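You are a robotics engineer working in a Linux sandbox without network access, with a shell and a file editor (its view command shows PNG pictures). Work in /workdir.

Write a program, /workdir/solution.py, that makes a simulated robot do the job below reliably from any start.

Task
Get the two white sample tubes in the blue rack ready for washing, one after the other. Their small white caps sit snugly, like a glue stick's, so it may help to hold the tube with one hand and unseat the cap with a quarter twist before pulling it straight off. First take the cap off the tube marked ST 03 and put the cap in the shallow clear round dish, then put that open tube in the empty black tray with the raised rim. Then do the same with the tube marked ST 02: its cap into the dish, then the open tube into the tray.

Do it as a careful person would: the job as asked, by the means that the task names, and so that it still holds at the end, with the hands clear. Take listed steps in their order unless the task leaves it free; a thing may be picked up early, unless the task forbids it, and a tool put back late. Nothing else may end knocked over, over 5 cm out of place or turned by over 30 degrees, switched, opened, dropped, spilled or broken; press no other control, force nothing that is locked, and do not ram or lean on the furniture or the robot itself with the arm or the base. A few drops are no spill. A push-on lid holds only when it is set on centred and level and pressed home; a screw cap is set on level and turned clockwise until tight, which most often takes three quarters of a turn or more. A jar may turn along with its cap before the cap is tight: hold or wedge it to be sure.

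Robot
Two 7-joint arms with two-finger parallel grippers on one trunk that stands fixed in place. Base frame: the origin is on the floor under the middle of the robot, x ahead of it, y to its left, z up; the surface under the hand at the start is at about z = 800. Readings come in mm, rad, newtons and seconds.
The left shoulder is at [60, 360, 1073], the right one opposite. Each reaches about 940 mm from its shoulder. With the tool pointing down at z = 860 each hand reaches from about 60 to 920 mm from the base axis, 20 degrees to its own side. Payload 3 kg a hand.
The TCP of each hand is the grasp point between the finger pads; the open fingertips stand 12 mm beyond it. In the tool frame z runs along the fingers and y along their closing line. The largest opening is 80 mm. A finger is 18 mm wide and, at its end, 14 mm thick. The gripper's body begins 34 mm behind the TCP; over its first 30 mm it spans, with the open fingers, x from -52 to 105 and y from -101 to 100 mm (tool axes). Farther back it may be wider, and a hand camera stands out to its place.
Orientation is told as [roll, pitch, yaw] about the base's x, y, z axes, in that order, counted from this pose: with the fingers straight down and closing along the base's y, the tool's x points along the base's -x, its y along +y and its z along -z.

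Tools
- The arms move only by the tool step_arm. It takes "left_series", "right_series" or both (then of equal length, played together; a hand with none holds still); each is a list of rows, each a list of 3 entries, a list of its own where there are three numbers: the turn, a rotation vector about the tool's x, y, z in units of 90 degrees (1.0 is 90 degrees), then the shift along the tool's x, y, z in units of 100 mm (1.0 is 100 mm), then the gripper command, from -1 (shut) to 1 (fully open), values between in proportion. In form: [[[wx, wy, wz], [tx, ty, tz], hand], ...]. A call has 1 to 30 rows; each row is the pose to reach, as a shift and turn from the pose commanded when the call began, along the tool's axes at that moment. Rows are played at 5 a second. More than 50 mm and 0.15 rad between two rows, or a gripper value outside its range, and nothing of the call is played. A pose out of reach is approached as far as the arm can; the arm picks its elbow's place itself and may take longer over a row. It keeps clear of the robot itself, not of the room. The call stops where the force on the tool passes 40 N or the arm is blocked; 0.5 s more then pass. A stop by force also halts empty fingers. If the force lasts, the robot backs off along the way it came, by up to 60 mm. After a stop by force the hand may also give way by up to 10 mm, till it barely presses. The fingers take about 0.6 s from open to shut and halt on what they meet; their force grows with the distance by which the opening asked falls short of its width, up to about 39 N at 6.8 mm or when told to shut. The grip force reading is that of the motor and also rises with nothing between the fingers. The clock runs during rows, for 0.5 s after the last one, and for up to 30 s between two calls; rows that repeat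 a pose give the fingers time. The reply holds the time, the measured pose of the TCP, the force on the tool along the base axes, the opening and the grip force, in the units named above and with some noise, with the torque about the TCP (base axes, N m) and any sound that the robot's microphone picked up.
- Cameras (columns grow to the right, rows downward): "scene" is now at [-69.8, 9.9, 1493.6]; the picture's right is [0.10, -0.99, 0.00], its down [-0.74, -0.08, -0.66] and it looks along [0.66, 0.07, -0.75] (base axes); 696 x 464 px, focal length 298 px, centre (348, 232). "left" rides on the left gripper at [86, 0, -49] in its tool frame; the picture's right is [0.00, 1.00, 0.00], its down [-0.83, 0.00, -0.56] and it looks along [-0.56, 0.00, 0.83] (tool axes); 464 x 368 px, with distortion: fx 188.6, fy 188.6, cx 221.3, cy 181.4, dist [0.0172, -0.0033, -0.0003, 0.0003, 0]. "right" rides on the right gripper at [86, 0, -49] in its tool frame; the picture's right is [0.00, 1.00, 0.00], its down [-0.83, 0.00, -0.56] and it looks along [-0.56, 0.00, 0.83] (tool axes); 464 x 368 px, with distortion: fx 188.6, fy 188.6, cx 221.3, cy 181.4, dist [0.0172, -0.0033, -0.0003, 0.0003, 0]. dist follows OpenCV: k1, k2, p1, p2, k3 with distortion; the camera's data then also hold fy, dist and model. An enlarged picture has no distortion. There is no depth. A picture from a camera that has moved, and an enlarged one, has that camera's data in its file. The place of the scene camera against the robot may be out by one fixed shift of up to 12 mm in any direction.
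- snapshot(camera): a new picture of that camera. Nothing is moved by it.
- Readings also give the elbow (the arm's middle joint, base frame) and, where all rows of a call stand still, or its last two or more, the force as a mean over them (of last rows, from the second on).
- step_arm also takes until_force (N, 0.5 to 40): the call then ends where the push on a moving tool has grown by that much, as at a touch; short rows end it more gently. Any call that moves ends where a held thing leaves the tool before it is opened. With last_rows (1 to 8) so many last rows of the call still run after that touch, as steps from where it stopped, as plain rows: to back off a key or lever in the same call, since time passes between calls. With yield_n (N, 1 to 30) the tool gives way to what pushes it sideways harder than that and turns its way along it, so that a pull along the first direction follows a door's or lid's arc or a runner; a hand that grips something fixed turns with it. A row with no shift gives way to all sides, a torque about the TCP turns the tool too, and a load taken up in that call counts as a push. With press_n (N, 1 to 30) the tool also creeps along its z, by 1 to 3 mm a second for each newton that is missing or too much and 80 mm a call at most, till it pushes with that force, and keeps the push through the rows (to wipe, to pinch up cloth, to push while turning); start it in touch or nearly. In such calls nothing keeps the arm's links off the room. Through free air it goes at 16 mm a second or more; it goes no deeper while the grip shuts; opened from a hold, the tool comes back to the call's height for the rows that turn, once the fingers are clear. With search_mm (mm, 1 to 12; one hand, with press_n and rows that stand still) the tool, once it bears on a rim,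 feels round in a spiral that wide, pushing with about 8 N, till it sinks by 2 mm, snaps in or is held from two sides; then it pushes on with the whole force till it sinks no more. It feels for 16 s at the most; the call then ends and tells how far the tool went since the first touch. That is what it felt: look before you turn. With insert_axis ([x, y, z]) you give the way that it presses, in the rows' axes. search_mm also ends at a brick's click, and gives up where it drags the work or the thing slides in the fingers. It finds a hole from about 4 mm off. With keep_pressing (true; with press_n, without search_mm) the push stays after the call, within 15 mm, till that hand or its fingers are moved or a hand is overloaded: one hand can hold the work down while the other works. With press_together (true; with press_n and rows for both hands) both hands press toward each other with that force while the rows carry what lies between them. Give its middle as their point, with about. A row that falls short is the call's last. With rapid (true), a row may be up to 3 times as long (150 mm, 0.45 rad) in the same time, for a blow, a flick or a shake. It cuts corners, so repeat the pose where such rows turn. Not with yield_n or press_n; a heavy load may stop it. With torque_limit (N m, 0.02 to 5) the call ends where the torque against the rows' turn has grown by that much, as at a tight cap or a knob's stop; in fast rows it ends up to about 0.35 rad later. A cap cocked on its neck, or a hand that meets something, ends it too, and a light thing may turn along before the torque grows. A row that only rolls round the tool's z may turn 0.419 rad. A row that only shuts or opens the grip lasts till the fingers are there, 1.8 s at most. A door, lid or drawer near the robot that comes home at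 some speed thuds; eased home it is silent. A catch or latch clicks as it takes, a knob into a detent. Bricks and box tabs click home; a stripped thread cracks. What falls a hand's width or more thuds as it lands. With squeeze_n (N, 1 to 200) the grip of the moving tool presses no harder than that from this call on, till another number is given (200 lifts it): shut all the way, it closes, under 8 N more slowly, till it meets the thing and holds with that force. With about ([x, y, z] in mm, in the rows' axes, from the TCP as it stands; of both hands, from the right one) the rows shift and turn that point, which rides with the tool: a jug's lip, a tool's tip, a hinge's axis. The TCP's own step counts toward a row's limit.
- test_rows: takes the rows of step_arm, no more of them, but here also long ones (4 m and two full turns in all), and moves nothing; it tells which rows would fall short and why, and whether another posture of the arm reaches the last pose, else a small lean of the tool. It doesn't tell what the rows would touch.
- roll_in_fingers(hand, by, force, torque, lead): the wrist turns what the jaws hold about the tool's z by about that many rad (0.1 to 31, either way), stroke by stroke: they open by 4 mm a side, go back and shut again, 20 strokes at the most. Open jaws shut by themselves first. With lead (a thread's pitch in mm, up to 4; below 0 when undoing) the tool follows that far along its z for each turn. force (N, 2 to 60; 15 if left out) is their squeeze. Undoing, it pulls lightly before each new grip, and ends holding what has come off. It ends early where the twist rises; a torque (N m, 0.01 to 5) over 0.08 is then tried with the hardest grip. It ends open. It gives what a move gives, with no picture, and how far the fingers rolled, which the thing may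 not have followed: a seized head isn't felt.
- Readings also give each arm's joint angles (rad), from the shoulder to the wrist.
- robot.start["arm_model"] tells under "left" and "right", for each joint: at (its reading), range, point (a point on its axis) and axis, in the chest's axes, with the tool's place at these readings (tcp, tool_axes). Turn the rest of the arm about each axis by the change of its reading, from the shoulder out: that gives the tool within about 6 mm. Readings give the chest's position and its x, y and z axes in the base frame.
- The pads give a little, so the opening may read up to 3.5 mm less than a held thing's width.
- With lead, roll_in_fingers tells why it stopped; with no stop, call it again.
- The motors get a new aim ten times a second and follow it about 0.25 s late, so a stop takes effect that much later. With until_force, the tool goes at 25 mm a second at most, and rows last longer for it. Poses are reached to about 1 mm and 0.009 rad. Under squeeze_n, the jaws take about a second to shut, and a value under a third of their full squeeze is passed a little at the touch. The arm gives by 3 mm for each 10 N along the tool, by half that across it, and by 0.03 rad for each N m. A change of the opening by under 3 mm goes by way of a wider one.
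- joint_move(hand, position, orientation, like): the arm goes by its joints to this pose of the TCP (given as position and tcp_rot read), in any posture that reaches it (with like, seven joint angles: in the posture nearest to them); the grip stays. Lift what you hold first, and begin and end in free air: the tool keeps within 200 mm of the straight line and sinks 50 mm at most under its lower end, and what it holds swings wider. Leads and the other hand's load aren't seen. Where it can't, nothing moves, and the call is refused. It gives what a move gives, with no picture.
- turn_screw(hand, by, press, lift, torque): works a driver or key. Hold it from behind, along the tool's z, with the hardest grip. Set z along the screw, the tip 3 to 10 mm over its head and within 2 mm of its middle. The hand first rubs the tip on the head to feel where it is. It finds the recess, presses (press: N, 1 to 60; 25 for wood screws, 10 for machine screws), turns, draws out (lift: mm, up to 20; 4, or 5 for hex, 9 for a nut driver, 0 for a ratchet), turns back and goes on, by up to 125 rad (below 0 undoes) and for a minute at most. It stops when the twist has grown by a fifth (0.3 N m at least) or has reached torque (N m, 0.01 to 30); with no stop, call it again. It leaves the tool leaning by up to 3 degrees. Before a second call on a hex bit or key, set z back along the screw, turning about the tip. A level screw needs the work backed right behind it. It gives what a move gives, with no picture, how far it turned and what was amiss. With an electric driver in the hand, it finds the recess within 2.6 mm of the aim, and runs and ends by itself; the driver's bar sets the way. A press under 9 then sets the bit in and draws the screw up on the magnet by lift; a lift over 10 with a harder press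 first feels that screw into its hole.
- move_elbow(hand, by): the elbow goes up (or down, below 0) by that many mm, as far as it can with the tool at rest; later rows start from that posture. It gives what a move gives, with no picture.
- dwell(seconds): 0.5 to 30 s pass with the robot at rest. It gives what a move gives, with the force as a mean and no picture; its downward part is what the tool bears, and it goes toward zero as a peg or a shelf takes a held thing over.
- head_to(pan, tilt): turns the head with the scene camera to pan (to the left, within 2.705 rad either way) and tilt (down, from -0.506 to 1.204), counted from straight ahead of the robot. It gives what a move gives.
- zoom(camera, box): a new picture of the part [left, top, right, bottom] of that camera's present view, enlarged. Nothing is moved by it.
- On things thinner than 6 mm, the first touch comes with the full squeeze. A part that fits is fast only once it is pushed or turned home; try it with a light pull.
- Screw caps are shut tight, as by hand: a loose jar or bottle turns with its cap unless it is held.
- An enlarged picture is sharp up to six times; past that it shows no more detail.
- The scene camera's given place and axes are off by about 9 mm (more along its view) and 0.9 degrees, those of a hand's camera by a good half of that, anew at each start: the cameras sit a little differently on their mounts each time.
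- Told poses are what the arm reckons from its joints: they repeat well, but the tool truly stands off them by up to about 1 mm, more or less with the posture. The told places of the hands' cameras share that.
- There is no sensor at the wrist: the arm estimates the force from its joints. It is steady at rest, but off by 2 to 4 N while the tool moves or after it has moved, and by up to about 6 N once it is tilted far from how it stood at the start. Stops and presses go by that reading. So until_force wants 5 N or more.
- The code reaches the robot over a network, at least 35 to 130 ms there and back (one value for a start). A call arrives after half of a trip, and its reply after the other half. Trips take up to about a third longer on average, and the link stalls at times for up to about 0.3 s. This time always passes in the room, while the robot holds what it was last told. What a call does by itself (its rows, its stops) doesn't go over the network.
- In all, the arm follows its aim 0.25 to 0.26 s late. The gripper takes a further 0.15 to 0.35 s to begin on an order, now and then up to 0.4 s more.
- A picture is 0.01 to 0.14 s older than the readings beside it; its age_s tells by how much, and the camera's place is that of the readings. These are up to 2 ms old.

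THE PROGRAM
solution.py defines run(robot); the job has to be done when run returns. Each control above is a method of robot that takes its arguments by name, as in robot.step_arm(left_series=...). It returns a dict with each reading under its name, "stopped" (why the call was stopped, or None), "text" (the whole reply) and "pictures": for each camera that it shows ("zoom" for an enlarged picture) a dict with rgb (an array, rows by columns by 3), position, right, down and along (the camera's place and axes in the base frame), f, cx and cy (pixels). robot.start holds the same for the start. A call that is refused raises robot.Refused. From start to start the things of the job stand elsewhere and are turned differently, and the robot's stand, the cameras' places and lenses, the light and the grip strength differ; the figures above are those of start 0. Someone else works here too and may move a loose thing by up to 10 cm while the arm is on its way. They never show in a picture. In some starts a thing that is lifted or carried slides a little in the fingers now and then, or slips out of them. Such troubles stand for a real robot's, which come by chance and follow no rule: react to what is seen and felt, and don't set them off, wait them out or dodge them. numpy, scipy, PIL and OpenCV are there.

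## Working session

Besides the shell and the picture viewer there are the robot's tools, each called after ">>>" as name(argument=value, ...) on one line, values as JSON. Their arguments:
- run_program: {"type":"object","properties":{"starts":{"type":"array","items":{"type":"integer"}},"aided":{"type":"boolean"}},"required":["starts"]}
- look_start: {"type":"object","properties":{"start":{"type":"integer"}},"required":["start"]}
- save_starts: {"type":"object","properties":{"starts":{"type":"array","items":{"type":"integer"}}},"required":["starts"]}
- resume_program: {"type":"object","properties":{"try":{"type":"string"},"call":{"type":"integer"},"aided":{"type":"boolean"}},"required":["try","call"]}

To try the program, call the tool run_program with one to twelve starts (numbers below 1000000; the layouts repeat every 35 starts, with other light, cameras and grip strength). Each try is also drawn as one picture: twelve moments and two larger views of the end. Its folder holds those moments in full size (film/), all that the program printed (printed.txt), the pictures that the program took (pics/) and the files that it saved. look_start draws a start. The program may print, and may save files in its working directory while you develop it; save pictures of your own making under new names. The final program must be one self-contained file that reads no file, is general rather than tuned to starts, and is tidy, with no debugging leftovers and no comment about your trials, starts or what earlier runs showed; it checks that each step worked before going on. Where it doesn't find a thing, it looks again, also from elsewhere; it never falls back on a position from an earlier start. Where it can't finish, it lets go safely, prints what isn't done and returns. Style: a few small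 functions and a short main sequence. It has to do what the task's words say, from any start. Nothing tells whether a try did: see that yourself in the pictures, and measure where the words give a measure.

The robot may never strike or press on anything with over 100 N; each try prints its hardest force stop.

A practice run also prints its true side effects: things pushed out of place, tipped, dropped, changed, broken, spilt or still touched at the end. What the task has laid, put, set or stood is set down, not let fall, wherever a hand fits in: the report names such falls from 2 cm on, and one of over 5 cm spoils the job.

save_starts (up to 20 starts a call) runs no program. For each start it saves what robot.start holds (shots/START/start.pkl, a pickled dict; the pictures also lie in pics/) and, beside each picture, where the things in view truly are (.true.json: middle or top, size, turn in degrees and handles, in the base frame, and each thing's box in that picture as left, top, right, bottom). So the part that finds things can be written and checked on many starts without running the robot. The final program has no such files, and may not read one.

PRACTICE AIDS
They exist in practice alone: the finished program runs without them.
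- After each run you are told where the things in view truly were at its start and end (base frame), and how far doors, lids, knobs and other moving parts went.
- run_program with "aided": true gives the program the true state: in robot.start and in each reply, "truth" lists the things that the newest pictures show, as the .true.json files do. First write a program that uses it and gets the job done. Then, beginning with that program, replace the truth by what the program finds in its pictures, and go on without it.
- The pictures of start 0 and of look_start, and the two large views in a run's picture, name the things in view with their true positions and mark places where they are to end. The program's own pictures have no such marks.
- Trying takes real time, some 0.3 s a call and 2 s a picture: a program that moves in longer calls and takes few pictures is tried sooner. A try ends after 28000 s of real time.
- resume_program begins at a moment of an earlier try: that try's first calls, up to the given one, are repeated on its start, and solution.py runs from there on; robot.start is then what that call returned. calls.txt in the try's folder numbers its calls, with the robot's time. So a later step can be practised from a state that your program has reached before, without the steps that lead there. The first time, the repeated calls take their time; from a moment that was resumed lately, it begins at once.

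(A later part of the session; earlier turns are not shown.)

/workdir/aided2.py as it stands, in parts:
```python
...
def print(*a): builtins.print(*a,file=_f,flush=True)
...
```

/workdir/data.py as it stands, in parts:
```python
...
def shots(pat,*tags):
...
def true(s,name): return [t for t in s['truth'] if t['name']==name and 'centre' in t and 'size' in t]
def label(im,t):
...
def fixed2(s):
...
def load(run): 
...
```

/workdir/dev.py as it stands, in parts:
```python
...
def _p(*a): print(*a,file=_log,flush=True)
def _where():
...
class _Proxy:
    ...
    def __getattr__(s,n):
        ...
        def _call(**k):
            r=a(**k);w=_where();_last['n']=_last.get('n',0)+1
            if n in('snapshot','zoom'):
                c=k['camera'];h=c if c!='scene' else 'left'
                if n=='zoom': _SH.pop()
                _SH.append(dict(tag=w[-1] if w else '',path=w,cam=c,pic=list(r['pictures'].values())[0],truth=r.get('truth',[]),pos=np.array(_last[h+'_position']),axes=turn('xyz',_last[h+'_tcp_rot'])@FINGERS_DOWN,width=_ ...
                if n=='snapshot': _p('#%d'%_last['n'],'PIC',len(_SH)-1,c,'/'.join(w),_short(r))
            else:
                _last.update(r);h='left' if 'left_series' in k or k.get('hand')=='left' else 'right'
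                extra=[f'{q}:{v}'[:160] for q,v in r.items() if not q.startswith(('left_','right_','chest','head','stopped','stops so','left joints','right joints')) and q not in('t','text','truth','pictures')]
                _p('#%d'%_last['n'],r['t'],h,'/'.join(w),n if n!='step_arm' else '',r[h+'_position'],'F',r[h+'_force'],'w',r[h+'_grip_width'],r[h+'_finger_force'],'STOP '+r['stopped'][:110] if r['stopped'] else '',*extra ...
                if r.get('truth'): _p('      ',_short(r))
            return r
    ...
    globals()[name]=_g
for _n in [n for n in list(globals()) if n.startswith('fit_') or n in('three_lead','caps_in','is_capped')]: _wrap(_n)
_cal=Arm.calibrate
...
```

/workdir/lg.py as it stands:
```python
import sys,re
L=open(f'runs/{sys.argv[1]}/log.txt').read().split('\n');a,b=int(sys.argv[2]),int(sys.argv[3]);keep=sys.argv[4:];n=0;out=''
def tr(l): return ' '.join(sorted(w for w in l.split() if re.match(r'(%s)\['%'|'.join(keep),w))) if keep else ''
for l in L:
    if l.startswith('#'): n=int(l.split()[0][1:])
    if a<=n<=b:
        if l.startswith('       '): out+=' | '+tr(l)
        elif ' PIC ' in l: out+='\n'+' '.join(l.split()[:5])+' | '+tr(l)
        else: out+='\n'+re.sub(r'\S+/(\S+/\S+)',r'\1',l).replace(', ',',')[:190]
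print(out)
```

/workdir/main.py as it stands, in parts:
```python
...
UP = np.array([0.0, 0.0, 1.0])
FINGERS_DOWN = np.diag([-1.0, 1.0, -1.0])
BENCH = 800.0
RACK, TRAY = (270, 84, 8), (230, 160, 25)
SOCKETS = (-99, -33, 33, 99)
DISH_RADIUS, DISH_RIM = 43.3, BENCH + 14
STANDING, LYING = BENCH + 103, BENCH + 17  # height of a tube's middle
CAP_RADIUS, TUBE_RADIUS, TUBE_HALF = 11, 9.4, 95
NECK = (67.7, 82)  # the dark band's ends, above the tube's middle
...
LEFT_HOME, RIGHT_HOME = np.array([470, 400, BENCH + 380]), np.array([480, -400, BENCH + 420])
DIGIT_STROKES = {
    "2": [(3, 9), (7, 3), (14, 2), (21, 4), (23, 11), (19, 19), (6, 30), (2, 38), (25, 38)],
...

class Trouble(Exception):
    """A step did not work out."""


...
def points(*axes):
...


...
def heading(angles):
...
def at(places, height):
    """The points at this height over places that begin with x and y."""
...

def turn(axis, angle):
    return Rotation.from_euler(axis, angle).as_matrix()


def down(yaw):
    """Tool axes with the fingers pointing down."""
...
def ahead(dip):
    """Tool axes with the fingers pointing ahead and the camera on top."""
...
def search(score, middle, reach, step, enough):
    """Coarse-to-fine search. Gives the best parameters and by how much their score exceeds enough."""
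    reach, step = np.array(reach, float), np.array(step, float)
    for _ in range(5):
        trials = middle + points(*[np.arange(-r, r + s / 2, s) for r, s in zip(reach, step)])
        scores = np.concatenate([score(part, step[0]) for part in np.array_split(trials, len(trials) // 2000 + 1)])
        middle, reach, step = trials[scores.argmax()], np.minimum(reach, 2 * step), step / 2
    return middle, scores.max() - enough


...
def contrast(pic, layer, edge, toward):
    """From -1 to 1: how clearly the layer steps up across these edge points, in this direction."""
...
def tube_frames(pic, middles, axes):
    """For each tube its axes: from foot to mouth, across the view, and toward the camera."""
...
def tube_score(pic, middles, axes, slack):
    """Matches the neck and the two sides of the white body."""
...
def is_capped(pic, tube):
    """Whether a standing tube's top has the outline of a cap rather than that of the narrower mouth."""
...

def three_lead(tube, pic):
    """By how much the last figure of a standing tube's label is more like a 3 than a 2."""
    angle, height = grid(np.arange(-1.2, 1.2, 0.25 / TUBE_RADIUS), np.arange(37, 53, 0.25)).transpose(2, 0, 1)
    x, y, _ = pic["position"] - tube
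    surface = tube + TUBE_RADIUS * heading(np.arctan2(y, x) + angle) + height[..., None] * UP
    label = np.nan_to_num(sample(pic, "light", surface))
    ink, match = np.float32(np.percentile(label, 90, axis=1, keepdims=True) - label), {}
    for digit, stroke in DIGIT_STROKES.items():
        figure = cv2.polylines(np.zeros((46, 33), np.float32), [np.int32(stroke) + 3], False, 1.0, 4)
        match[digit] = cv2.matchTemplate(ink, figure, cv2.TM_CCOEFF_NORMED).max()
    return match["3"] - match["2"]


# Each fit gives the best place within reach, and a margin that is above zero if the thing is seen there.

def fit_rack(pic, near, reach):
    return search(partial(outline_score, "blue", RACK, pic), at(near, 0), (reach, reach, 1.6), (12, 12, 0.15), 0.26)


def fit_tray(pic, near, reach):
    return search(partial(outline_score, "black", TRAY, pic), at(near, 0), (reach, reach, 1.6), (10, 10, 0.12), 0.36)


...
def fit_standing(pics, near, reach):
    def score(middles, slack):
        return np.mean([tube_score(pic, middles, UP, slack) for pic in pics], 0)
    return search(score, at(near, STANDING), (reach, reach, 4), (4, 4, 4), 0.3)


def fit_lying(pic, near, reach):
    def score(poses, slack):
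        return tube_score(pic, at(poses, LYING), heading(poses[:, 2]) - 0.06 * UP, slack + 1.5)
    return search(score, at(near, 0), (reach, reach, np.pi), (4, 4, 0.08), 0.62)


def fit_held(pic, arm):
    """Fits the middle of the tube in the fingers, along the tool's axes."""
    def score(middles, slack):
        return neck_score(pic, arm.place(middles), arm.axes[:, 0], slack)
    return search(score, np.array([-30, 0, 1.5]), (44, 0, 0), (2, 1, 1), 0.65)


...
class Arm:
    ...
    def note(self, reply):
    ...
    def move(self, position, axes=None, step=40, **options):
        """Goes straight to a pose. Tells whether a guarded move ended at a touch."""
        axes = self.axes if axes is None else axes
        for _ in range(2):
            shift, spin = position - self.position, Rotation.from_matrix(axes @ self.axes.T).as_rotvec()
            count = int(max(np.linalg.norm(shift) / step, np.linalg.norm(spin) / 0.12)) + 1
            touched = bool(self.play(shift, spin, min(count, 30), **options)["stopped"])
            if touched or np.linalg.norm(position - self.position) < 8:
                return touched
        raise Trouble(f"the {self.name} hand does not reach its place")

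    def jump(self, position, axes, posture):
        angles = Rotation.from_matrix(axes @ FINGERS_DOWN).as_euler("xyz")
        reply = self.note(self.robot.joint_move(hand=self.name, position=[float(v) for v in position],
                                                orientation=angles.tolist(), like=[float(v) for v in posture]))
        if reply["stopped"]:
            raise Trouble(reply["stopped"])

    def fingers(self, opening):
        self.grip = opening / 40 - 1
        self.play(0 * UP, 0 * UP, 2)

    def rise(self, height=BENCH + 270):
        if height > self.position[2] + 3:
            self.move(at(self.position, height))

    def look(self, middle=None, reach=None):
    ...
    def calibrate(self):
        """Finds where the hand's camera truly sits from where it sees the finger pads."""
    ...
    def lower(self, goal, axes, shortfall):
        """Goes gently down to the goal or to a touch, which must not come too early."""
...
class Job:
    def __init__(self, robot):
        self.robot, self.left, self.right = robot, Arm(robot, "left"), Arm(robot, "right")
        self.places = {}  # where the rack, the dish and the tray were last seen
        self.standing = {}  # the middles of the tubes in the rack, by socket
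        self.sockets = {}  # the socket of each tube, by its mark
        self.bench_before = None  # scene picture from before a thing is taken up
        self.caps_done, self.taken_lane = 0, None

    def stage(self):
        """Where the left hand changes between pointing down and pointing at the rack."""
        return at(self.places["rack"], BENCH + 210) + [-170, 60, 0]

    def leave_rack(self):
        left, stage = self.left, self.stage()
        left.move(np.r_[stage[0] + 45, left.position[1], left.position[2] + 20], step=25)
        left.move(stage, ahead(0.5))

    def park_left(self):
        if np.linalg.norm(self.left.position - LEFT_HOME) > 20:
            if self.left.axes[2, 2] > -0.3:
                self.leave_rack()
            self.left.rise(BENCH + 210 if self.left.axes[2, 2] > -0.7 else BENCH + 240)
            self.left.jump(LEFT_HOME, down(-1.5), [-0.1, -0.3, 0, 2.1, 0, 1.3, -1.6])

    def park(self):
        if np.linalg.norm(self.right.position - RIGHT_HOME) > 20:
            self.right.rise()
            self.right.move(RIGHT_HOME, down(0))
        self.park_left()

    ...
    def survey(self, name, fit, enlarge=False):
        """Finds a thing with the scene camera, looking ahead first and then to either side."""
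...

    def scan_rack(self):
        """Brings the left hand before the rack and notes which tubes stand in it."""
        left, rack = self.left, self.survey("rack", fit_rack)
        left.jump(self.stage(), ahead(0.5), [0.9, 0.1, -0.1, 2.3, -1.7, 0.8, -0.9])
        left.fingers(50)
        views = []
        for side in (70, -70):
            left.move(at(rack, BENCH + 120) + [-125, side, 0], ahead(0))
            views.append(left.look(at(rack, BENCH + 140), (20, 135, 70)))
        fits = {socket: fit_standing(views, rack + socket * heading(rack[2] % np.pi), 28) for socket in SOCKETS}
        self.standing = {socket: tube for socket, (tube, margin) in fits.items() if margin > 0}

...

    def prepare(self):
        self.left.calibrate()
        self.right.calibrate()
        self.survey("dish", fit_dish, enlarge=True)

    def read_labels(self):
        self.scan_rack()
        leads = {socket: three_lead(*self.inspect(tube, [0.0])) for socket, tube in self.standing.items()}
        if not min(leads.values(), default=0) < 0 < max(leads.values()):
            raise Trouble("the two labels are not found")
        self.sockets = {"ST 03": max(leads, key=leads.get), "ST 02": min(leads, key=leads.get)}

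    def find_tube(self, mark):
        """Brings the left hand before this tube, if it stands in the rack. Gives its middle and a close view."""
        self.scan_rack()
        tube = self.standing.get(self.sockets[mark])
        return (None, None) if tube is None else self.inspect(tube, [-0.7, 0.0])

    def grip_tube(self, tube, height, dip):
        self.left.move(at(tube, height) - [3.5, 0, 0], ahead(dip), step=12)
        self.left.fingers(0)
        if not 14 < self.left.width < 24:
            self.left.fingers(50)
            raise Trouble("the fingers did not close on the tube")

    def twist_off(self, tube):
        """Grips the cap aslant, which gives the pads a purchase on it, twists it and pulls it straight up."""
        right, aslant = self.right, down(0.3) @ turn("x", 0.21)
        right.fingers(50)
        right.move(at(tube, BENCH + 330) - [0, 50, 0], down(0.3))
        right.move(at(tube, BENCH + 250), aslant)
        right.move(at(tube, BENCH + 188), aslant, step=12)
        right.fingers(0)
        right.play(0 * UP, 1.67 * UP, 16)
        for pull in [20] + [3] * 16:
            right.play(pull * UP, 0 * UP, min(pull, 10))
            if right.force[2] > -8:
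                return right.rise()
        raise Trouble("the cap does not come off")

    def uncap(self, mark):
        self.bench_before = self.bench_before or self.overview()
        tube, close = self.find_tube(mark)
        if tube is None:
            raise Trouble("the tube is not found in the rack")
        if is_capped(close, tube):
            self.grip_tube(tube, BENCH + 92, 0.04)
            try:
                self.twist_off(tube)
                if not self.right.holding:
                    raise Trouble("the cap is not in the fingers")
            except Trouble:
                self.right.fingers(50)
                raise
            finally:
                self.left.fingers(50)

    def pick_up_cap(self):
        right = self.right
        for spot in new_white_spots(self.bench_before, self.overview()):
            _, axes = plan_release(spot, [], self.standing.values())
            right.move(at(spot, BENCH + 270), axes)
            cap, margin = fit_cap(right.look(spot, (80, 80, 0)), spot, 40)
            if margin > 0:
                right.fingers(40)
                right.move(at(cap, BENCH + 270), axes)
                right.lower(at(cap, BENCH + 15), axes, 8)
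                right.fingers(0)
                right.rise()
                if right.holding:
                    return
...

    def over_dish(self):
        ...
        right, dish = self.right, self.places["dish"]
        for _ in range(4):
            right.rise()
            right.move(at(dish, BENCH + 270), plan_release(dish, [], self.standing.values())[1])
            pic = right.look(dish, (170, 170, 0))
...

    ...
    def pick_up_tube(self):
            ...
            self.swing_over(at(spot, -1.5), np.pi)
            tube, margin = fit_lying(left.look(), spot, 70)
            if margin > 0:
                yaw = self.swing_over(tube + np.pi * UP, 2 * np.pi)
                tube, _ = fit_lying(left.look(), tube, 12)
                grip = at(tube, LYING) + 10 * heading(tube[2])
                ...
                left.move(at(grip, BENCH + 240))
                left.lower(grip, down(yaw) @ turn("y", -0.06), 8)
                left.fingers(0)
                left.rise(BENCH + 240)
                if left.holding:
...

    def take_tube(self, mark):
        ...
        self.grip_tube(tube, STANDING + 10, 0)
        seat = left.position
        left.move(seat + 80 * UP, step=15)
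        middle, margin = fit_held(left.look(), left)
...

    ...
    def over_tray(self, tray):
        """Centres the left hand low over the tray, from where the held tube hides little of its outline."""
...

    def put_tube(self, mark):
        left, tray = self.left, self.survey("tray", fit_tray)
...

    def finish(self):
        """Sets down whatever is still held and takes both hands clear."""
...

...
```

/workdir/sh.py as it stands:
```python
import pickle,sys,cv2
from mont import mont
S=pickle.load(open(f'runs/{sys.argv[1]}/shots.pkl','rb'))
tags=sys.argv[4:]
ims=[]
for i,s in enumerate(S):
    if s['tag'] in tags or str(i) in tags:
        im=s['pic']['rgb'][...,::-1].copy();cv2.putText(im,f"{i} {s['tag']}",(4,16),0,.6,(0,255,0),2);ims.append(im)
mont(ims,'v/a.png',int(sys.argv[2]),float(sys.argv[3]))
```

View /workdir/v/a.png

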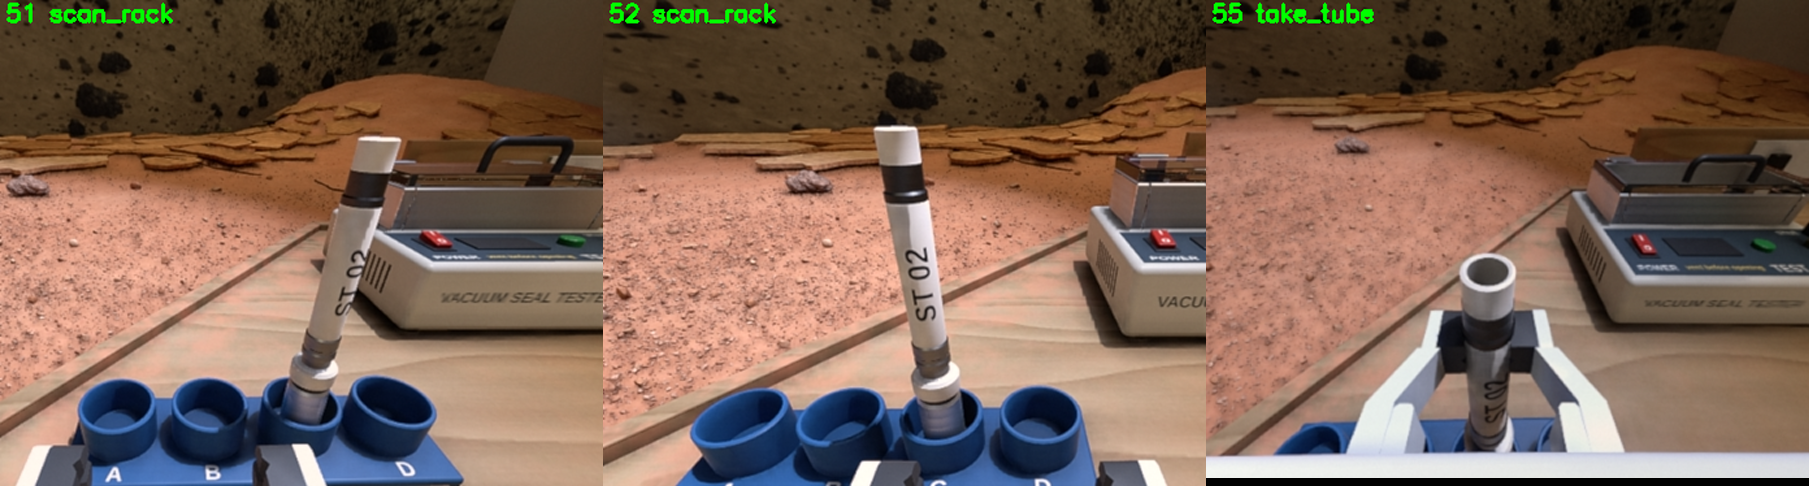

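```bash
cd /workdir && cat kin.py | head -60; cat > exp.py <<'E'

def run(robot):
    L=Arm(robot,'left');L.grip=-1
    print(robot.start['left_joint angles'],robot.start['left_elbow'],robot.start['right_position'])
    def tr(name,p,ax,like):
        angles = Rotation.from_matrix(ax @ FINGERS_DOWN).as_euler("xyz")
        try:
            r=L.note(robot.joint_move(hand='left',position=[float(v) for v in p],orientation=angles.tolist(),**({'like':like} if like else {})));print(name,'ok',r['left_joint angles']);return True
        except robot.Refused as e: print(name,e)
    H=[-0.1, -0.3, 0, 2.1, 0, 1.3, -1.6]
    if tr('home like',LEFT_HOME,down(-1.5),H): return
    if tr('home',LEFT_HOME,down(-1.5),None): return
    tr('up',L.position+5*UP,L.axes,None)
    if tr('home like',LEFT_HOME,down(-1.5),H): return
    L.move(L.position+60*UP)
    if tr('home like',LEFT_HOME,down(-1.5),H): return
    L.move(L.position,ahead(1.0))
    if tr('home like',LEFT_HOME,down(-1.5),H): return
E
cat main.py exp.py dev.py > solution.py; python - <<'E'
import pickle
d=pickle.load(open('/workdir/shots/0/start.pkl','rb'));print([j['range'] for j in d['arm_model']['left']['joints']] if 'joints' in d['arm_model']['left'] else d['arm_model']['left'])
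E
```

```text
import numpy as np,pickle
from scipy.spatial.transform import Rotation as Rot
from scipy.optimize import least_squares
M=pickle.load(open('shots/0/start.pkl','rb'))['arm_model']
def fk(h,q,pts=False):
    m=M[h];R=np.eye(3);t=np.zeros(3);P=[]
    for i in range(7):
        p=np.array(m['point'][i]);a=np.array(m['axis'][i]);a/=np.linalg.norm(a)
        P.append(R@p+t+[0,0,1073])
        r=Rot.from_rotvec(a*(q[i]-m['at'][i])).as_matrix()
        t=t+R@(p-r@p);R=R@r
    pos=R@m['tcp']+t+[0,0,1073];A=R@np.array(m['tool_axes']).T
    return (pos,A,P) if pts else (pos,A)
def ik(h,pos,A,q0):
    rg=np.array(M[h]['range'])
    def f(q):
        p,B=fk(h,q)
        return np.r_[(p-pos)/100,Rot.from_matrix(B@A.T).as_rotvec()*2,0.01*(q-q0)]
    s=least_squares(f,np.clip(q0,rg[:,0]+.06,rg[:,1]-.06),bounds=(rg[:,0]+.05,rg[:,1]-.05))
    return s.x,np.linalg.norm(s.fun[:6])
def side(yaw,pitch=0):
    z=np.array([np.cos(yaw)*np.cos(pitch),np.sin(yaw)*np.cos(pitch),-np.sin(pitch)])
    y=np.array([np.sin(yaw),-np.cos(yaw),0]);return np.c_[np.cross(y,z),y,z]
if __name__=='__main__':
    np.set_printoptions(precision=2,suppress=True,linewidth=200)
    for P in [(734,-214),(634,-114),(634,-48),(734,-114),(684,-164)]:
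      for back in (0,120):
        for yaw in (0,-12,-40):
            A=side(np.radians(yaw))
            q,e=ik('left',np.array([*P,905.])-back*A[:,2],A,np.array([.8,.2,.1,1.9,0,0.5,-2.4]))
            pts=fk('left',q,True)[2]
            print(P,back,yaw,q,round(e,3),pts[3].round(),pts[4].round())
{'at': [0.39026, -0.17209, 0.08971, 1.94814, 0.01588, 1.3638, 0.47456], 'range': [[-2.86234, 2.86234], [-1.72788, 1.72788], [-2.86234, 2.86234], [0.10472, 3.03687], [-2.86234, 2.86234], [-0.57596, 3.12414], [-3.64774, 2.07694]], 'point': [[60.0, 360.0, 0.0], [60.0, 360.0, 0.0], [9.9, 380.6, 311.3], [82.0, 343.0, 325.4], [430.6, 162.0, 327.6], [430.6, 162.0, 327.6], [508.9, 121.6, 220.7]], 'axis': [[0.0, 0.0, -1.0], [0.3805, 0.9248, 0.0], [0.1584, -0.0652, -0.9852], [0.4606, 0.8875, 0.0153], [-0.8703, 0.4481, 0.2045], [0.4577, 0.8891, -0.0003], [-0.0008, 0.0007, 1.0]], 'slides': [False, False, False, False, False, False, False], 'tcp': [509.0, 121.6, 120.7], 'tool_axes': [[-1.0, 0.0009, -0.0008], [0.0009, 1.0, -0.0007], [0.0008, -0.0007, -1.0]]}
```

>>> resume_program(try="024_start53", call=124)

```text
start 53: the program ran to its end; ended at 128 s after 8 calls; force stops 0; side effects: tube is still touched; picture: runs/026_start53/film.png
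truly, at the start (base frame, mm): sample tube middle [734.0, -114.0, 903.0], turned -105.0 degrees; petri dish middle [471.0, -368.0, 807.0], turned 12.0 degrees; black tube tray top [508.0, 372.0, 802.0], turned -102.0 degrees; sample tube middle [734.0, -48.0, 903.0], turned -80.0 degrees; tube cap middle [734.0, -114.0, 995.0], turned -105.0 degrees; tube cap middle [734.0, -48.0, 995.0], turned -80.0 degrees; black tube tray middle [508.0, 372.0, 812.0], turned -102.0 degrees
truly, at the end (base frame, mm): sample tube middle [579.0, 29.0, 1067.0], turned -95.0 degrees; petri dish middle [471.0, -368.0, 807.0], turned 12.0 degrees; black tube tray top [508.0, 372.0, 802.0], turned -102.0 degrees; sample tube middle [736.0, -49.0, 903.0], turned -80.0 degrees; tube cap middle [736.0, -49.0, 995.0], turned -80.0 degrees; blue tube rack middle [731.0, -16.0, 819.0], turned -90.0 degrees; tube cap middle [459.0, -363.0, 812.0], turned -135.0 degrees; black tube tray middle [508.0, 372.0, 812.0], turned -102.0 degrees
truly, parts that move: tester power switch turns from 0 (shut) to 18 (open) degrees: -0 at the start, -0 to -0 on the way, -0 at the end; green test button slides from 0 (shut) to 4 (open) mm: -0 at the start, -0 to -0 on the way, -0 at the end; tester lid turns from 0 (shut) to 100 (open) degrees: -0 at the start, -0 to -0 on the way, -0 at the end; vent valve turns from 0 (shut) to 90 (open) degrees: 0 at the start, 0 to 0 on the way, 0 at the end
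[1.876, 0.834, -1.491, 2.072, -1.932, -0.113, -0.302] [67.1, 107.9, 1281.0] [480.2, -399.3, 1220.8]
home like it found no way there; nothing moved
home it found no way there; nothing moved
up ok [1.883, 0.85, -1.511, 2.068, -1.922, -0.136, -0.309]
home like it found no way there; nothing moved
home like it found no way there; nothing moved
home like it found no way there; nothing moved
```

```bash
cd /workdir && python lg.py 024_start48 190 222 tray | grep -v "find_tube\|scan_rack\|fit_standing" | cut -c1-150; python lg.py 024_start48 0 190 tray | grep -A1 "swing\|fit_tray" | cut -c1-150; cat pathchk.py | head -40
```

```text
#190 PIC 48 right put_cap | tray[472,215,812]/53/0
   FIT fit_dish [517.28,-40.59,814.0] 0.23
   FIT caps_in [[508.28,-37.59,814.0],[538.28,-36.09,814.0]]
#192 234.5 right overview/park  [479.4,-400.0,1220.6] F [-0.8,-0.4,0.9] w 31.1 0.0  | tray[472,215,812]/53/0
#193 235.6 right survey/overview head_to [479.5,-399.6,1220.4] F [-0.3,1.0,-0.2] w 31.1 0.0  | tray[472,215,812]/53/0
#194 PIC 49 scene put_tube/survey/overview | tray[472,215,812]/53/0
   FIT fit_tray [479.38,215.0,-0.67] 0.34
   FIT fit_tray [762.5,9.38,0.01] -0.07
#195 238.0 right take_tube/overview head_to [479.5,-399.6,1220.4] F [-0.4,1.5,0.1] w 31.1 0.1  | tray[472,215,812]/53/0
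#196 PIC 50 scene put_tube/take_tube/overview | tray[472,215,812]/53/0
#197 239.3 right survey/overview head_to [479.5,-399.6,1220.4] F [-0.7,1.3,0.0] w 31.1 0.1  | tray[472,215,812]/53/0
   FIT fit_rack [692.5,-19.0,1.55] 0.13
   FIT fit_rack [692.5,-18.75,-1.59] 0.13
#213 257.4 left take_tube/grip_tube  [678.9,-50.1,913.1] F [0.6,2.3,0.8] w 50.0 0.1  | tray[472,215,812]/53/0
#214 258.8 left grip_tube/fingers  [678.9,-50.0,913.1] F [0.7,2.1,1.2] w 17.0 22.6  | tray[472,215,812]/53/0
#215 260.6 left put_tube/take_tube  [678.3,-49.6,993.7] F [0.8,2.6,0.5] w 17.0 22.7  | tray[472,215,812]/53/0
#216 PIC 56 left put_tube/take_tube | tray[472,215,812]/53/0
   FIT fit_held [-12.0,0.0,1.5] 0.23
#217 262.4 left take_tube/leave_rack  [568.0,-49.5,1013.6] F [1.3,1.5,0.0] w 17.0 23.0  | tray[472,215,812]/53/0
#218 264.0 left take_tube/leave_rack  [522.1,41.2,1009.5] F [2.4,2.2,-1.4] w 17.0 22.9  | tray[472,215,812]/53/0
#219 270.9 left park_left/jump joint_move [469.8,399.4,1179.7] F [1.9,0.1,-3.1] w 17.0 23.4  | tray[472,215,812]/53/0
#220 284.9 left finish/lower  [469.1,398.9,845.8] F [0.9,1.3,-1.7] w 17.0 22.9  | tray[472,215,812]/53/0
#221 287.1 left finish/lower  [470.1,399.4,828.5] F [2.2,1.1,-1.1] w 17.0 22.8 STOP stopped in row 8 (left hand): the force on the tool changed by as 
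#222 288.4 left finish/fingers  [470.1,399.2,828.5] F [2.5,0.5,-1.2] w 40.0 0.0  | tray[472,215,812]/53/0
   FIT fit_tray [479.38,215.62,-0.66] 0.34
   FIT fit_tray [506.25,246.25,-0.71] -0.06
   FIT fit_tray [647.5,-0.62,-1.59] -0.05
   FIT fit_tray [647.5,-0.62,-1.59] -0.05
#103 112.0 right take_tube/overview head_to [478.8,-399.4,1219.6] F [0.1,0.1,0.9] w 30.7 0.0  | tray[472,215,812]/53/0
--
   FIT fit_tray [479.38,215.62,-0.66] 0.34
   FIT fit_tray [505.0,245.62,-0.69] -0.07
   FIT fit_tray [762.5,10.62,-0.0] -0.08
#130 146.8 left swing_over/jump joint_move [459.3,231.0,1039.7] F [-0.8,1.1,-1.9] w 17.0 22.8  | tray[472,215,812]/53/0
#131 148.4 left put_tube/over_tray  [460.4,230.8,920.3] F [0.5,0.6,-1.4] w 17.0 22.7  | tray[472,215,812]/53/0
--
   FIT fit_tray [472.5,214.38,-0.64] 0.24
   FIT fit_held [-11.75,0.0,1.5] 0.23
--
   FIT fit_tray [470.62,216.25,-0.67] 0.5
   FIT fit_lying [491.33,241.47,2.5] 0.22
from kin import *
np.set_printoptions(precision=2,suppress=True,linewidth=200)
DOWN=np.diag([-1.,1,-1])
def down(y): return Rot.from_euler('z',y).as_matrix()@DOWN
for c in [(734,-214),(634,-48)]:
    q0,e=ik('left',np.array([c[0]-170,c[1]+130,1010.]),side(0,.5),np.array([.9,.1,-.1,2.3,-1.7,.8,-.9]))
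    print('stage',c,q0,e)
    for T in [(c[0]-190,60),(c[0]-230,410)]:
      for dy in (0,1.6,3.14):
        az=np.arctan2(T[1]-360,T[0]-60);yaw=az-3.3+dy
        q1,e=ik('left',np.array([*T,1040.]),down(yaw),np.array([-az,-.1,0,2.2,0,1,yaw-az]))
        P=[]
        for s in np.linspace(0,1,21):
            p,A=fk('left',q0+s*(q1-q0))
            pts=[p,p-105*A[:,0],p+100*A[:,0],p-40*A[:,2]+100*A[:,1],p-40*A[:,2]-100*A[:,1]]
            P.append(pts)
        P=np.array(P)
        print('  ',T,round(yaw,2),q1,'mid',P[10,0].round(),'minz',P[...,2].min().round(),'tube dist',np.linalg.norm(P[...,:2]-[c[0],c[1]+66],axis=-1).min().round())
```

```bash
cd /workdir && python lg.py 024_start49 120 152 tube | grep -v "scan_rack\|fit_standing\|fit_rack\|fit_tray" | cut -c1-170; python sh.py 024_start49 3 1.0 $(python lg.py 024_start49 140 150 | grep PIC | awk '{print $3}')
```

```text
#120 120.7 left put_tube/take_tube  [629.6,-115.4,993.0] F [1.8,-1.9,0.4] w 17.2 40.2  | tube[634,-115,983]/-102/0 tube[636,-49,903]/-80/0
#121 PIC 34 left put_tube/take_tube | tube[634,-115,984]/-102/0 tube[636,-49,903]/-80/0
   FIT fit_held [-8.5,0.0,1.5] 0.22
#122 122.4 left take_tube/leave_rack  [523.1,-114.3,1013.4] F [4.2,-3.8,1.7] w 17.2 39.9  | tube[527,-114,1003]/-102/0 tube[636,-49,903]/-80/0
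#123 124.0 left take_tube/leave_rack  [478.6,44.9,1010.3] F [3.3,-1.8,1.6] w 17.2 39.5  | tube[477,45,1000]/-101/29 tube[636,-49,903]/-80/0
#124 127.6 left swing_over/jump joint_move [536.1,352.5,984.1] F [2.2,0.3,3.3] w 0.0 27.9 STOP stopped (left hand): the held thing left the tool; the commanded pose is no
TROUBLE stopped (left hand): the held thing left the tool; the commanded pose is now the measured one
#125 128.6 left park_left/rise  [536.9,351.2,1040.0] F [0.2,-0.5,1.1] w 0.0 27.4  | tube[591,248,825]/-67/87 tube[636,-49,903]/-80/0
#126 130.7 left park_left/jump joint_move [469.9,400.1,1179.7] F [1.5,1.8,0.5] w 0.0 26.8  | tube[591,248,825]/-67/87 tube[636,-49,903]/-80/0
#127 131.8 right survey/overview head_to [479.4,-399.4,1219.8] F [0.3,1.0,-0.1] w 30.6 0.1  | tube[591,248,825]/-67/87 tube[636,-49,903]/-80/0
#128 PIC 35 scene put_tube/survey/overview | tube[591,248,825]/-67/87 tube[636,-49,903]/-80/0
#129 134.2 right survey/overview head_to [479.4,-399.4,1219.8] F [0.8,0.6,-0.1] w 30.6 0.1  | tube[591,248,825]/-67/87 tube[636,-49,903]/-80/0
#139 145.6 left park_left/leave_rack  [523.1,-83.7,941.0] F [2.8,-0.7,0.7] w 50.5 0.1  | tube[591,248,825]/-67/87 tube[636,-49,903]/-80/0
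#140 147.3 left park_left/leave_rack  [477.7,46.6,1008.8] F [1.6,-3.6,0.2] w 50.5 0.0  | tube[591,248,825]/-67/87 tube[636,-49,903]/-80/0
#141 150.6 left park_left/jump joint_move [470.1,399.6,1179.9] F [-0.3,1.4,0.5] w 50.5 0.0  | tube[591,248,825]/-67/87 tube[636,-49,903]/-80/0
#142 151.6 right pick_up_tube/overview head_to [479.3,-399.1,1219.6] F [-1.5,-0.2,-1.9] w 30.6 0.1  | tube[591,248,825]/-67/87 tube[636,-49,903]/-80/0
#143 PIC 39 scene take_tube/pick_up_tube/overview | tube[591,248,825]/-67/87 tube[636,-49,903]/-80/0
#144 153.6 left swing_over/jump joint_move [626.2,290.7,1039.5] F [0.4,-0.6,1.5] w 50.5 0.0  | tube[591,248,825]/-67/87 tube[636,-49,903]/-80/0
#145 PIC 40 left put_tube/take_tube/pick_up_tube | tube[591,248,825]/-67/87 tube[636,-49,903]/-80/0
   FIT fit_lying [593.75,244.5,0.32] 0.14
#146 156.7 left swing_over/jump joint_move [617.9,252.2,1039.9] F [-0.4,-1.3,0.7] w 50.5 0.0  | tube[591,248,825]/-67/87 tube[636,-49,903]/-80/0
#147 PIC 41 left put_tube/take_tube/pick_up_tube | tube[591,248,825]/-67/87 tube[636,-49,903]/-80/0
   FIT fit_lying [590.0,246.5,0.39] 0.16
#148 158.2 left pick_up_tube/fingers  [617.9,252.1,1039.9] F [-0.4,-1.0,0.7] w 40.5 0.1  | tube[591,248,825]/-67/87 tube[636,-49,903]/-80/0
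#149 159.1 left take_tube/pick_up_tube  [598.7,250.7,1040.4] F [-0.6,-0.7,0.6] w 40.5 0.1  | tube[591,248,825]/-67/87 tube[636,-49,903]/-80/0
#150 167.5 left pick_up_tube/lower  [599.4,250.2,846.8] F [-0.1,-1.6,0.6] w 40.5 0.0  | tube[591,248,825]/-67/87 tube[636,-49,903]/-80/0
#151 169.8 left pick_up_tube/lower  [599.1,249.7,826.7] F [0.0,0.0,0.7] w 40.5 0.0 STOP stopped in row 9 (left hand): the force on the tool changed by as much as was aske
TROUBLE the left hand met something on its way down
#152 171.6 left park_left/rise  [598.8,250.5,1040.3] F [0.6,-1.0,0.3] w 40.5 0.0  | tube[591,248,825]/-67/87 tube[636,-49,903]/-80/0
```

View /workdir/v/a.png

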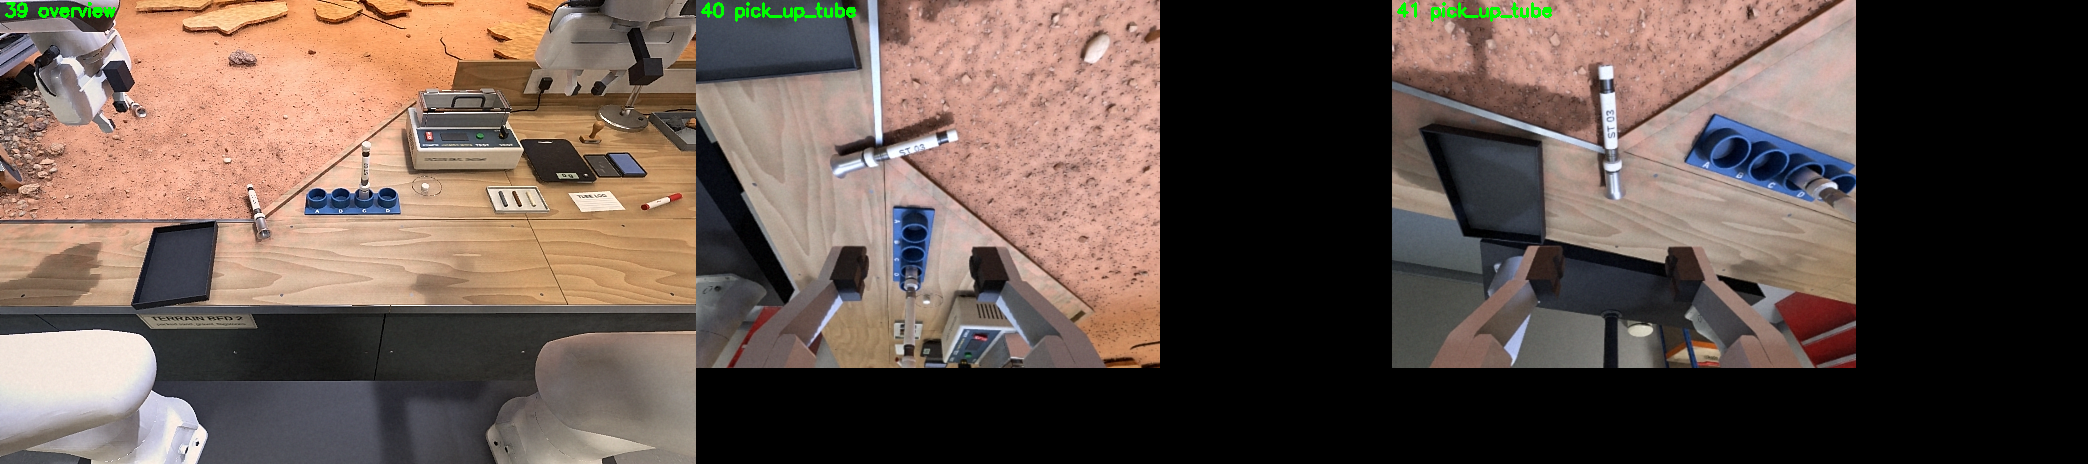

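```bash
cd /workdir && cp main.py main_v3.py && cat > ed.py <<'E'
s=open('main.py').read()
def rep(a,b):
    global s
    assert s.count(a)>=1,a
    s=s.replace(a,b)
def between(a,b,new):
    global s
    i=s.index(a);j=s.index(b,i);s=s[:i]+new+s[j:]
def save(): open('main.py','w').write(s)
E
python - <<'E'
from ed import *
between('''    reach, step = np.array(reach, float)''','''        scores = np.conc''','''    reach, step = np.array(reach, float), np.array(step, float)
    bounds = middle - reach, middle + reach
    for _ in range(5):
        trials = np.clip(middle + points(*[np.arange(-r, r + s / 2, s) for r, s in zip(reach, step)]), *bounds)
''')
rep("(reach, reach, 1.6), (12","(reach, reach, 1.8), (12")
rep("(reach, reach, 1.6), (10","(reach, reach, 1.8), (10")
rep("(reach, reach, np.pi), (4","(reach, reach, 3.3), (4")
rep("(4, 4, 4), 0.3)","(4, 4, 4), 0.36)")
rep("SOCKETS = (-99, -33, 33, 99)","SOCKET_PITCH = 66")
between("    def jump(","    def fingers(",'''    def jump(self, position, axes, posture):
        """Goes to a pose by the joints, ending near this posture; goes straight if the arm finds no such way."""
        angles = Rotation.from_matrix(axes @ FINGERS_DOWN).as_euler("xyz")
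        try:
            reply = self.robot.joint_move(hand=self.name, position=[float(v) for v in position],
                                          orientation=angles.tolist(), like=[float(v) for v in posture])
        except self.robot.Refused:
            return self.move(position, axes)
        if self.note(reply)["stopped"]:
            raise Trouble(reply["stopped"])

''')
rep("self.position) < 8:","self.position) < 12:")
between("        self.standing = {}  #","        self.bench_before","""        self.seats = {}  # each tube's place in the rack's own axes
        self.standing = {}  # where the tubes that have not been taken out were last seen
""")
between("    def stage(self)","    def park(self)",'''    def stage(self):
        """Where the left hand changes between pointing down and pointing at the rack."""
        return at(self.places["rack"], CARRY) + [-170, 60, 0]

    def leave_rack(self):
        left, stage = self.left, self.stage()
        left.move(np.r_[stage[0] + 45, left.position[1], left.position[2] + 15], step=25)
        left.move(stage, ahead(0.5))

    def park_left(self):
        if np.linalg.norm(self.left.position - LEFT_HOME) > 20:
            if self.left.axes[2, 2] > -0.3:
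                self.leave_rack()
            self.left.rise()
            self.left.jump(LEFT_HOME, down(-1.5), [-0.1, -0.3, 0, 2.1, 0, 1.3, -1.6])

''')
rep("CAP_RADIUS, TUBE_RADIUS","CARRY = BENCH + 260  # height at which the hands travel\nCAP_RADIUS, TUBE_RADIUS")
rep("rise(BENCH + 240)","rise()");rep("BENCH + 270","CARRY");rep("BENCH + 240","CARRY")
between("    def scan_rack(","    def grip_tube(",'''    def prepare(self):
        self.left.calibrate()
        self.right.calibrate()
        self.survey("dish", fit_dish, enlarge=True)

    def face_rack(self):
        """Brings the left hand before the rack. Gives the rack's middle and axes."""
        rack = self.survey("rack", fit_rack)
        self.left.jump(self.stage(), ahead(0.5), [0.9, 0.1, -0.1, 2.3, -1.7, 0.8, -0.9])
        self.left.fingers(50)
        rack, margin = fit_rack(self.left.look(), rack, 60)
        if margin < 0:
            raise Trouble("the rack is not where it was seen")
        return at(rack, STANDING), turn("z", rack[2] % np.pi)

    def views_of(self, middle, half_width, back, sides):
        views = []
        for side in sides:
            self.left.move(at(middle, BENCH + 120) + [-back, side, 0], ahead(0), step=30)
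            views.append(self.left.look(at(middle, BENCH + 140), (20, half_width, 70)))
        return views

    def inspect(self, near):
        """Looks closely for a standing tube. Gives its middle, or None if there is none, and the last view."""
        views = self.views_of(near, 30, 85, (65, -20))
        tube, margin = fit_standing(views, near, 20)
        return tube if min(margin, fit_standing(views[-1:], tube, 0)[1]) > 0 else None, views[-1]

    def read_labels(self):
        rack, axes = self.face_rack()
        views = self.views_of(rack, 135, 125, (70, -70))
        first, _ = fit_standing(views, rack, 130)
        fits = [fit_standing(views, first + n * SOCKET_PITCH * axes[:, 0], 12) for n in range(-3, 4)]
        looks = [self.inspect(tube) for tube, margin in fits[::-1] if margin > 0]
        self.standing = {read_mark(view, tube): tube for tube, view in looks if tube is not None}
        self.seats = {mark: (tube - rack) @ axes for mark, tube in self.standing.items()}
        if len(self.seats) < len(LAST_FIGURES):
            raise Trouble("the two labels are not found")

    def find_tube(self, mark):
        """Brings the left hand before a tube's seat. Only a tube that has been taken out may be missing there."""
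        rack, axes = self.face_rack()
        tube, view = self.inspect(rack + axes @ self.seats[mark])
        if tube is not None:
            self.standing[mark] = tube
        elif mark in self.standing:
            raise Trouble("the tube is not where it was seen")
        return tube, view

''')
between("DIGIT_STROKES = {","class Trouble",'''LAST_FIGURES = {  # the pen stroke of each label's last figure
    "ST 03": [(3, 8), (7, 3), (14, 2), (21, 4), (22, 13), (11, 19), (23, 24), (23, 34), (14, 38), (6, 36), (2, 31)],
    "ST 02": [(3, 9), (7, 3), (14, 2), (21, 4), (23, 11), (19, 19), (6, 30), (2, 38), (25, 38)],
}


''')
between("def three_lead(","    angle, height",'''def read_mark(pic, tube):
    """The mark whose last figure is most like that on this standing tube's label."""
''')
between("    for digit, stroke in","# Each fit gives",'''    for mark, stroke in LAST_FIGURES.items():
        figure = cv2.polylines(np.zeros((46, 33), np.float32), [np.int32(stroke) + 3], False, 1.0, 4)
        match[mark] = cv2.matchTemplate(ink, figure, cv2.TM_CCOEFF_NORMED).max()
    return max(match, key=match.get)


''')
rep('''        tube, close = self.find_tube(mark)
        if tube is None:
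            raise Trouble("the tube is not found in the rack")
        if is_capped(close, tube):''','''        tube, view = self.find_tube(mark)
        if is_capped(view, tube):''')
between("        seat = left.position\n","        self.leave_rack()\n\n    def look_past",'''        del self.standing[mark]
        left.move(at(left.position, CARRY), step=15)
''')
rep('turn("y", -0.06), 8)','turn("y", -0.06), 30)')
rep("right.lower(at(cap, BENCH + 15), axes, 8)","right.lower(at(cap, BENCH + 15), axes, 15)")
save()
E
sed -i "s/'three_lead',//" dev.py
python - <<'E'
s=open('/workdir/dev.py').read()
s=s.replace("r[h+'_finger_force'],","r[h+'_finger_force'],'q'+str(np.round(r[h+'_joint angles'],1).tolist()).replace(' ','') if h=='left' else '',")
s=s.replace("            r=a(**k);w=_where();","            try: r=a(**k)\n            except s._r.Refused as e: _p('TROUBLE refused',n,e,k.get('position'));raise\n            w=_where();")
open('/workdir/dev.py','w').write(s)
E
cat > t18.py <<'E'
from data import *
import main
from main import *
def score(pic,poses,slack,foot):
    m,ax=at(poses,LYING),heading(poses[:,2])-0.06*UP;slack+=1.5
    s=tube_score(pic,m,ax,slack)
    if not foot: return s
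    fr=tube_frames(pic,m,ax);f=0
    for side in(-1,1):
        edge=m[:,None]+np.r_[points(np.arange(-80,-44,7),[11.5*side],[0]),points([-33,-28],[14*side],[0])]@fr
        f=f+contrast(pic,'white',edge,-side*slack*fr[:,1:2])/2
    return (3*s+f)/4
R={0:[],1:[]}
for s in shots('02[1-4]*','put_tube','pick_up_tube'):
    if s['cam']!='left': continue
    T=[t for t in true(s,'sample tube') if t['tilt']>60]
    if not T: continue
    t=min(T,key=lambda t:np.linalg.norm(np.array(t['centre'])[:2]-s['pos'][:2]));c=np.array(t['centre'],float);p=fixed2(s);o=''
    for foot in(0,1):
        b,q=search(lambda a,k:score(p,a,k,foot),at(c,0),(16,16,3.3),(4,4,.08),0)
        f,qf=search(lambda a,k:score(p,a,k,foot),at(b,b[2]+np.pi)+58*heading(b[2]),(16,16,.3),(4,4,.08),0)
        R[foot].append((q,qf));o+=f' {np.round(b-c)[:2]} {q:.2f} {qf:.2f} |'
    if t['tilt']!=94 or q<.62: print(s['run'],t['tilt'],o)
for k in R: A=np.array(R[k]);print(k,len(A),A.min(0).round(2),A.mean(0).round(2),A.max(0).round(2),(A[:,0]-A[:,1]).min().round(2))
E
python t18.py
```

```text
022_start42 102  [ 1. -1.] 0.77 0.57 | [-0. -2.] 0.62 0.43 |
024_start49 87  [ 3. -4.] 0.76 0.60 | [ 2. -3.] 0.70 0.47 |
024_start49 87  [-1. -2.] 0.78 0.65 | [-2. -1.] 0.66 0.50 |
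024_start49 87  [ 3. -3.] 0.75 0.61 | [ 2. -3.] 0.69 0.47 |
024_start49 87  [-2. -2.] 0.80 0.66 | [-2. -1.] 0.68 0.51 |
024_start49 87  [ 3. -3.] 0.75 0.61 | [ 2. -3.] 0.70 0.47 |
024_start49 87  [-2. -2.] 0.79 0.66 | [-2. -1.] 0.67 0.51 |
024_start50 94  [-3. -0.] 0.72 0.52 | [-2. -0.] 0.59 0.38 |
024_start56 94  [-2.  0.] 0.72 0.49 | [-2. -1.] 0.59 0.39 |
024_start56 94  [-1.  0.] 0.69 0.48 | [-1. -0.] 0.57 0.36 |
024_start57 94  [-2. -0.] 0.76 0.54 | [-2. -1.] 0.60 0.41 |
0 45 [0.69 0.48] [0.81 0.62] [0.92 0.77] 0.12
1 45 [0.57 0.36] [0.71 0.47] [0.85 0.57] 0.16
```

```bash
cd /workdir && python - <<'E'
from ed import *
between("def fit_lying(","def fit_held(",'''def fit_lying(pic, near, reach, others):
    """Fits a lying tube (x, y, heading of its mouth) that is none of the others."""
    def score(poses, slack):
        scores = tube_score(pic, at(poses, LYING), heading(poses[:, 2]) - 0.06 * UP, slack + 1.5)
        for other in others:
            scores -= within(poses, other, (160, 36)) & (abs(np.sin(poses[:, 2] - other[2])) < 0.3)
        return scores
    return search(score, at(near, 0), (reach, reach, 3.3), (4, 4, 0.08), 0.55)


''')
rep('''def turn(axis, angle):''','''def within(places, pose, size):
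    """Whether places lie in the rectangle of this length and width at a pose (x, y, heading)."""
    return (abs((places - pose) @ turn("z", pose[2]))[..., :2] < np.divide(size, 2)).all(-1)


def turn(axis, angle):''')
rep("RACK, TRAY = (270, 84, 8), (230, 160, 25)","RACK, TRAY, TRAY_FLOOR = (270, 84, 8), (230, 160, 25), (224, 150)")
rep("        self.caps_done, self.taken_lane = 0, None\n","""        self.caps_done = 0
        self.laid = []  # where the tubes in the tray were last seen
        self.free_side = None  # points to the half of the tray that is still empty
""")
rep("fit_lying(left.look(), spot, 70)","fit_lying(left.look(), spot, 90, self.laid)")
rep("fit_lying(left.look(), tube, 12)","fit_lying(left.look(), tube, 16, self.laid)")
between("    def put_tube(","    def finish(",'''    def lay_tube(self, tray):
        """Lays the held tube lengthwise in a free half of the tray. Gives the tray's pose and that half's middle."""
        left = self.left
        tray, yaw, pic = self.over_tray(tray)
        axes, across = down(yaw) @ turn("y", -0.05), heading(yaw + np.pi / 2)
        side = tray - self.places["rack"] if self.free_side is None else self.free_side
        lane = across * np.copysign(33, across @ side)
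        middle, margin = fit_held(pic, left)
        if margin < 0:  # the neck is hidden once it has slid between the pads
            middle[0] = -NECK[0]
        goal = at(tray, LYING - 2) + lane - axes @ middle
        left.move(goal + 70 * UP, axes)
        if not left.holding:
            raise Trouble("the tube slipped out of the fingers")
        left.lower(goal, axes, 10)
        left.fingers(32)
        left.rise()
        return tray, lane

    def put_tube(self, mark):
        tray = self.survey("tray", fit_tray)
        if not self.left.holding:
            self.take_tube(mark)
        tray, lane = self.lay_tube(tray)
        pic = self.left.look()
        tray, tray_margin = fit_tray(pic, tray, 120)
        tube, margin = fit_lying(pic, tray + lane, 90, [tray - lane for _ in self.laid])
        ends = tube + np.outer([-TUBE_HALF, TUBE_HALF], heading(tube[2]))
        if min(margin, tray_margin) < 0 or not within(ends, tray, TRAY_FLOOR).all():
            raise Trouble("the tube is not seen lying in the tray")
        self.laid, self.free_side, self.bench_before = self.laid + [tube], tray - tube, None

''')
rep("for _ in range(4):\n            try:","for _ in range(5):\n            try:")
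save()
E
cat main.py dev.py > solution.py; python -c "import solution"; python - <<'E'
import time,sys
sys.path.insert(0,'/workdir')
from data import *
from main import *
s=load('022_start42')[52];p=fixed2(s);t=time.time();print(fit_lying(p,np.array([520,115,0.]),90,[np.array([453,115,1.57])]),time.time()-t)
E
```

```text
(array([522.75 ,  41.75 ,   1.565]), np.float32(0.21752632)) 0.8770411014556885
```

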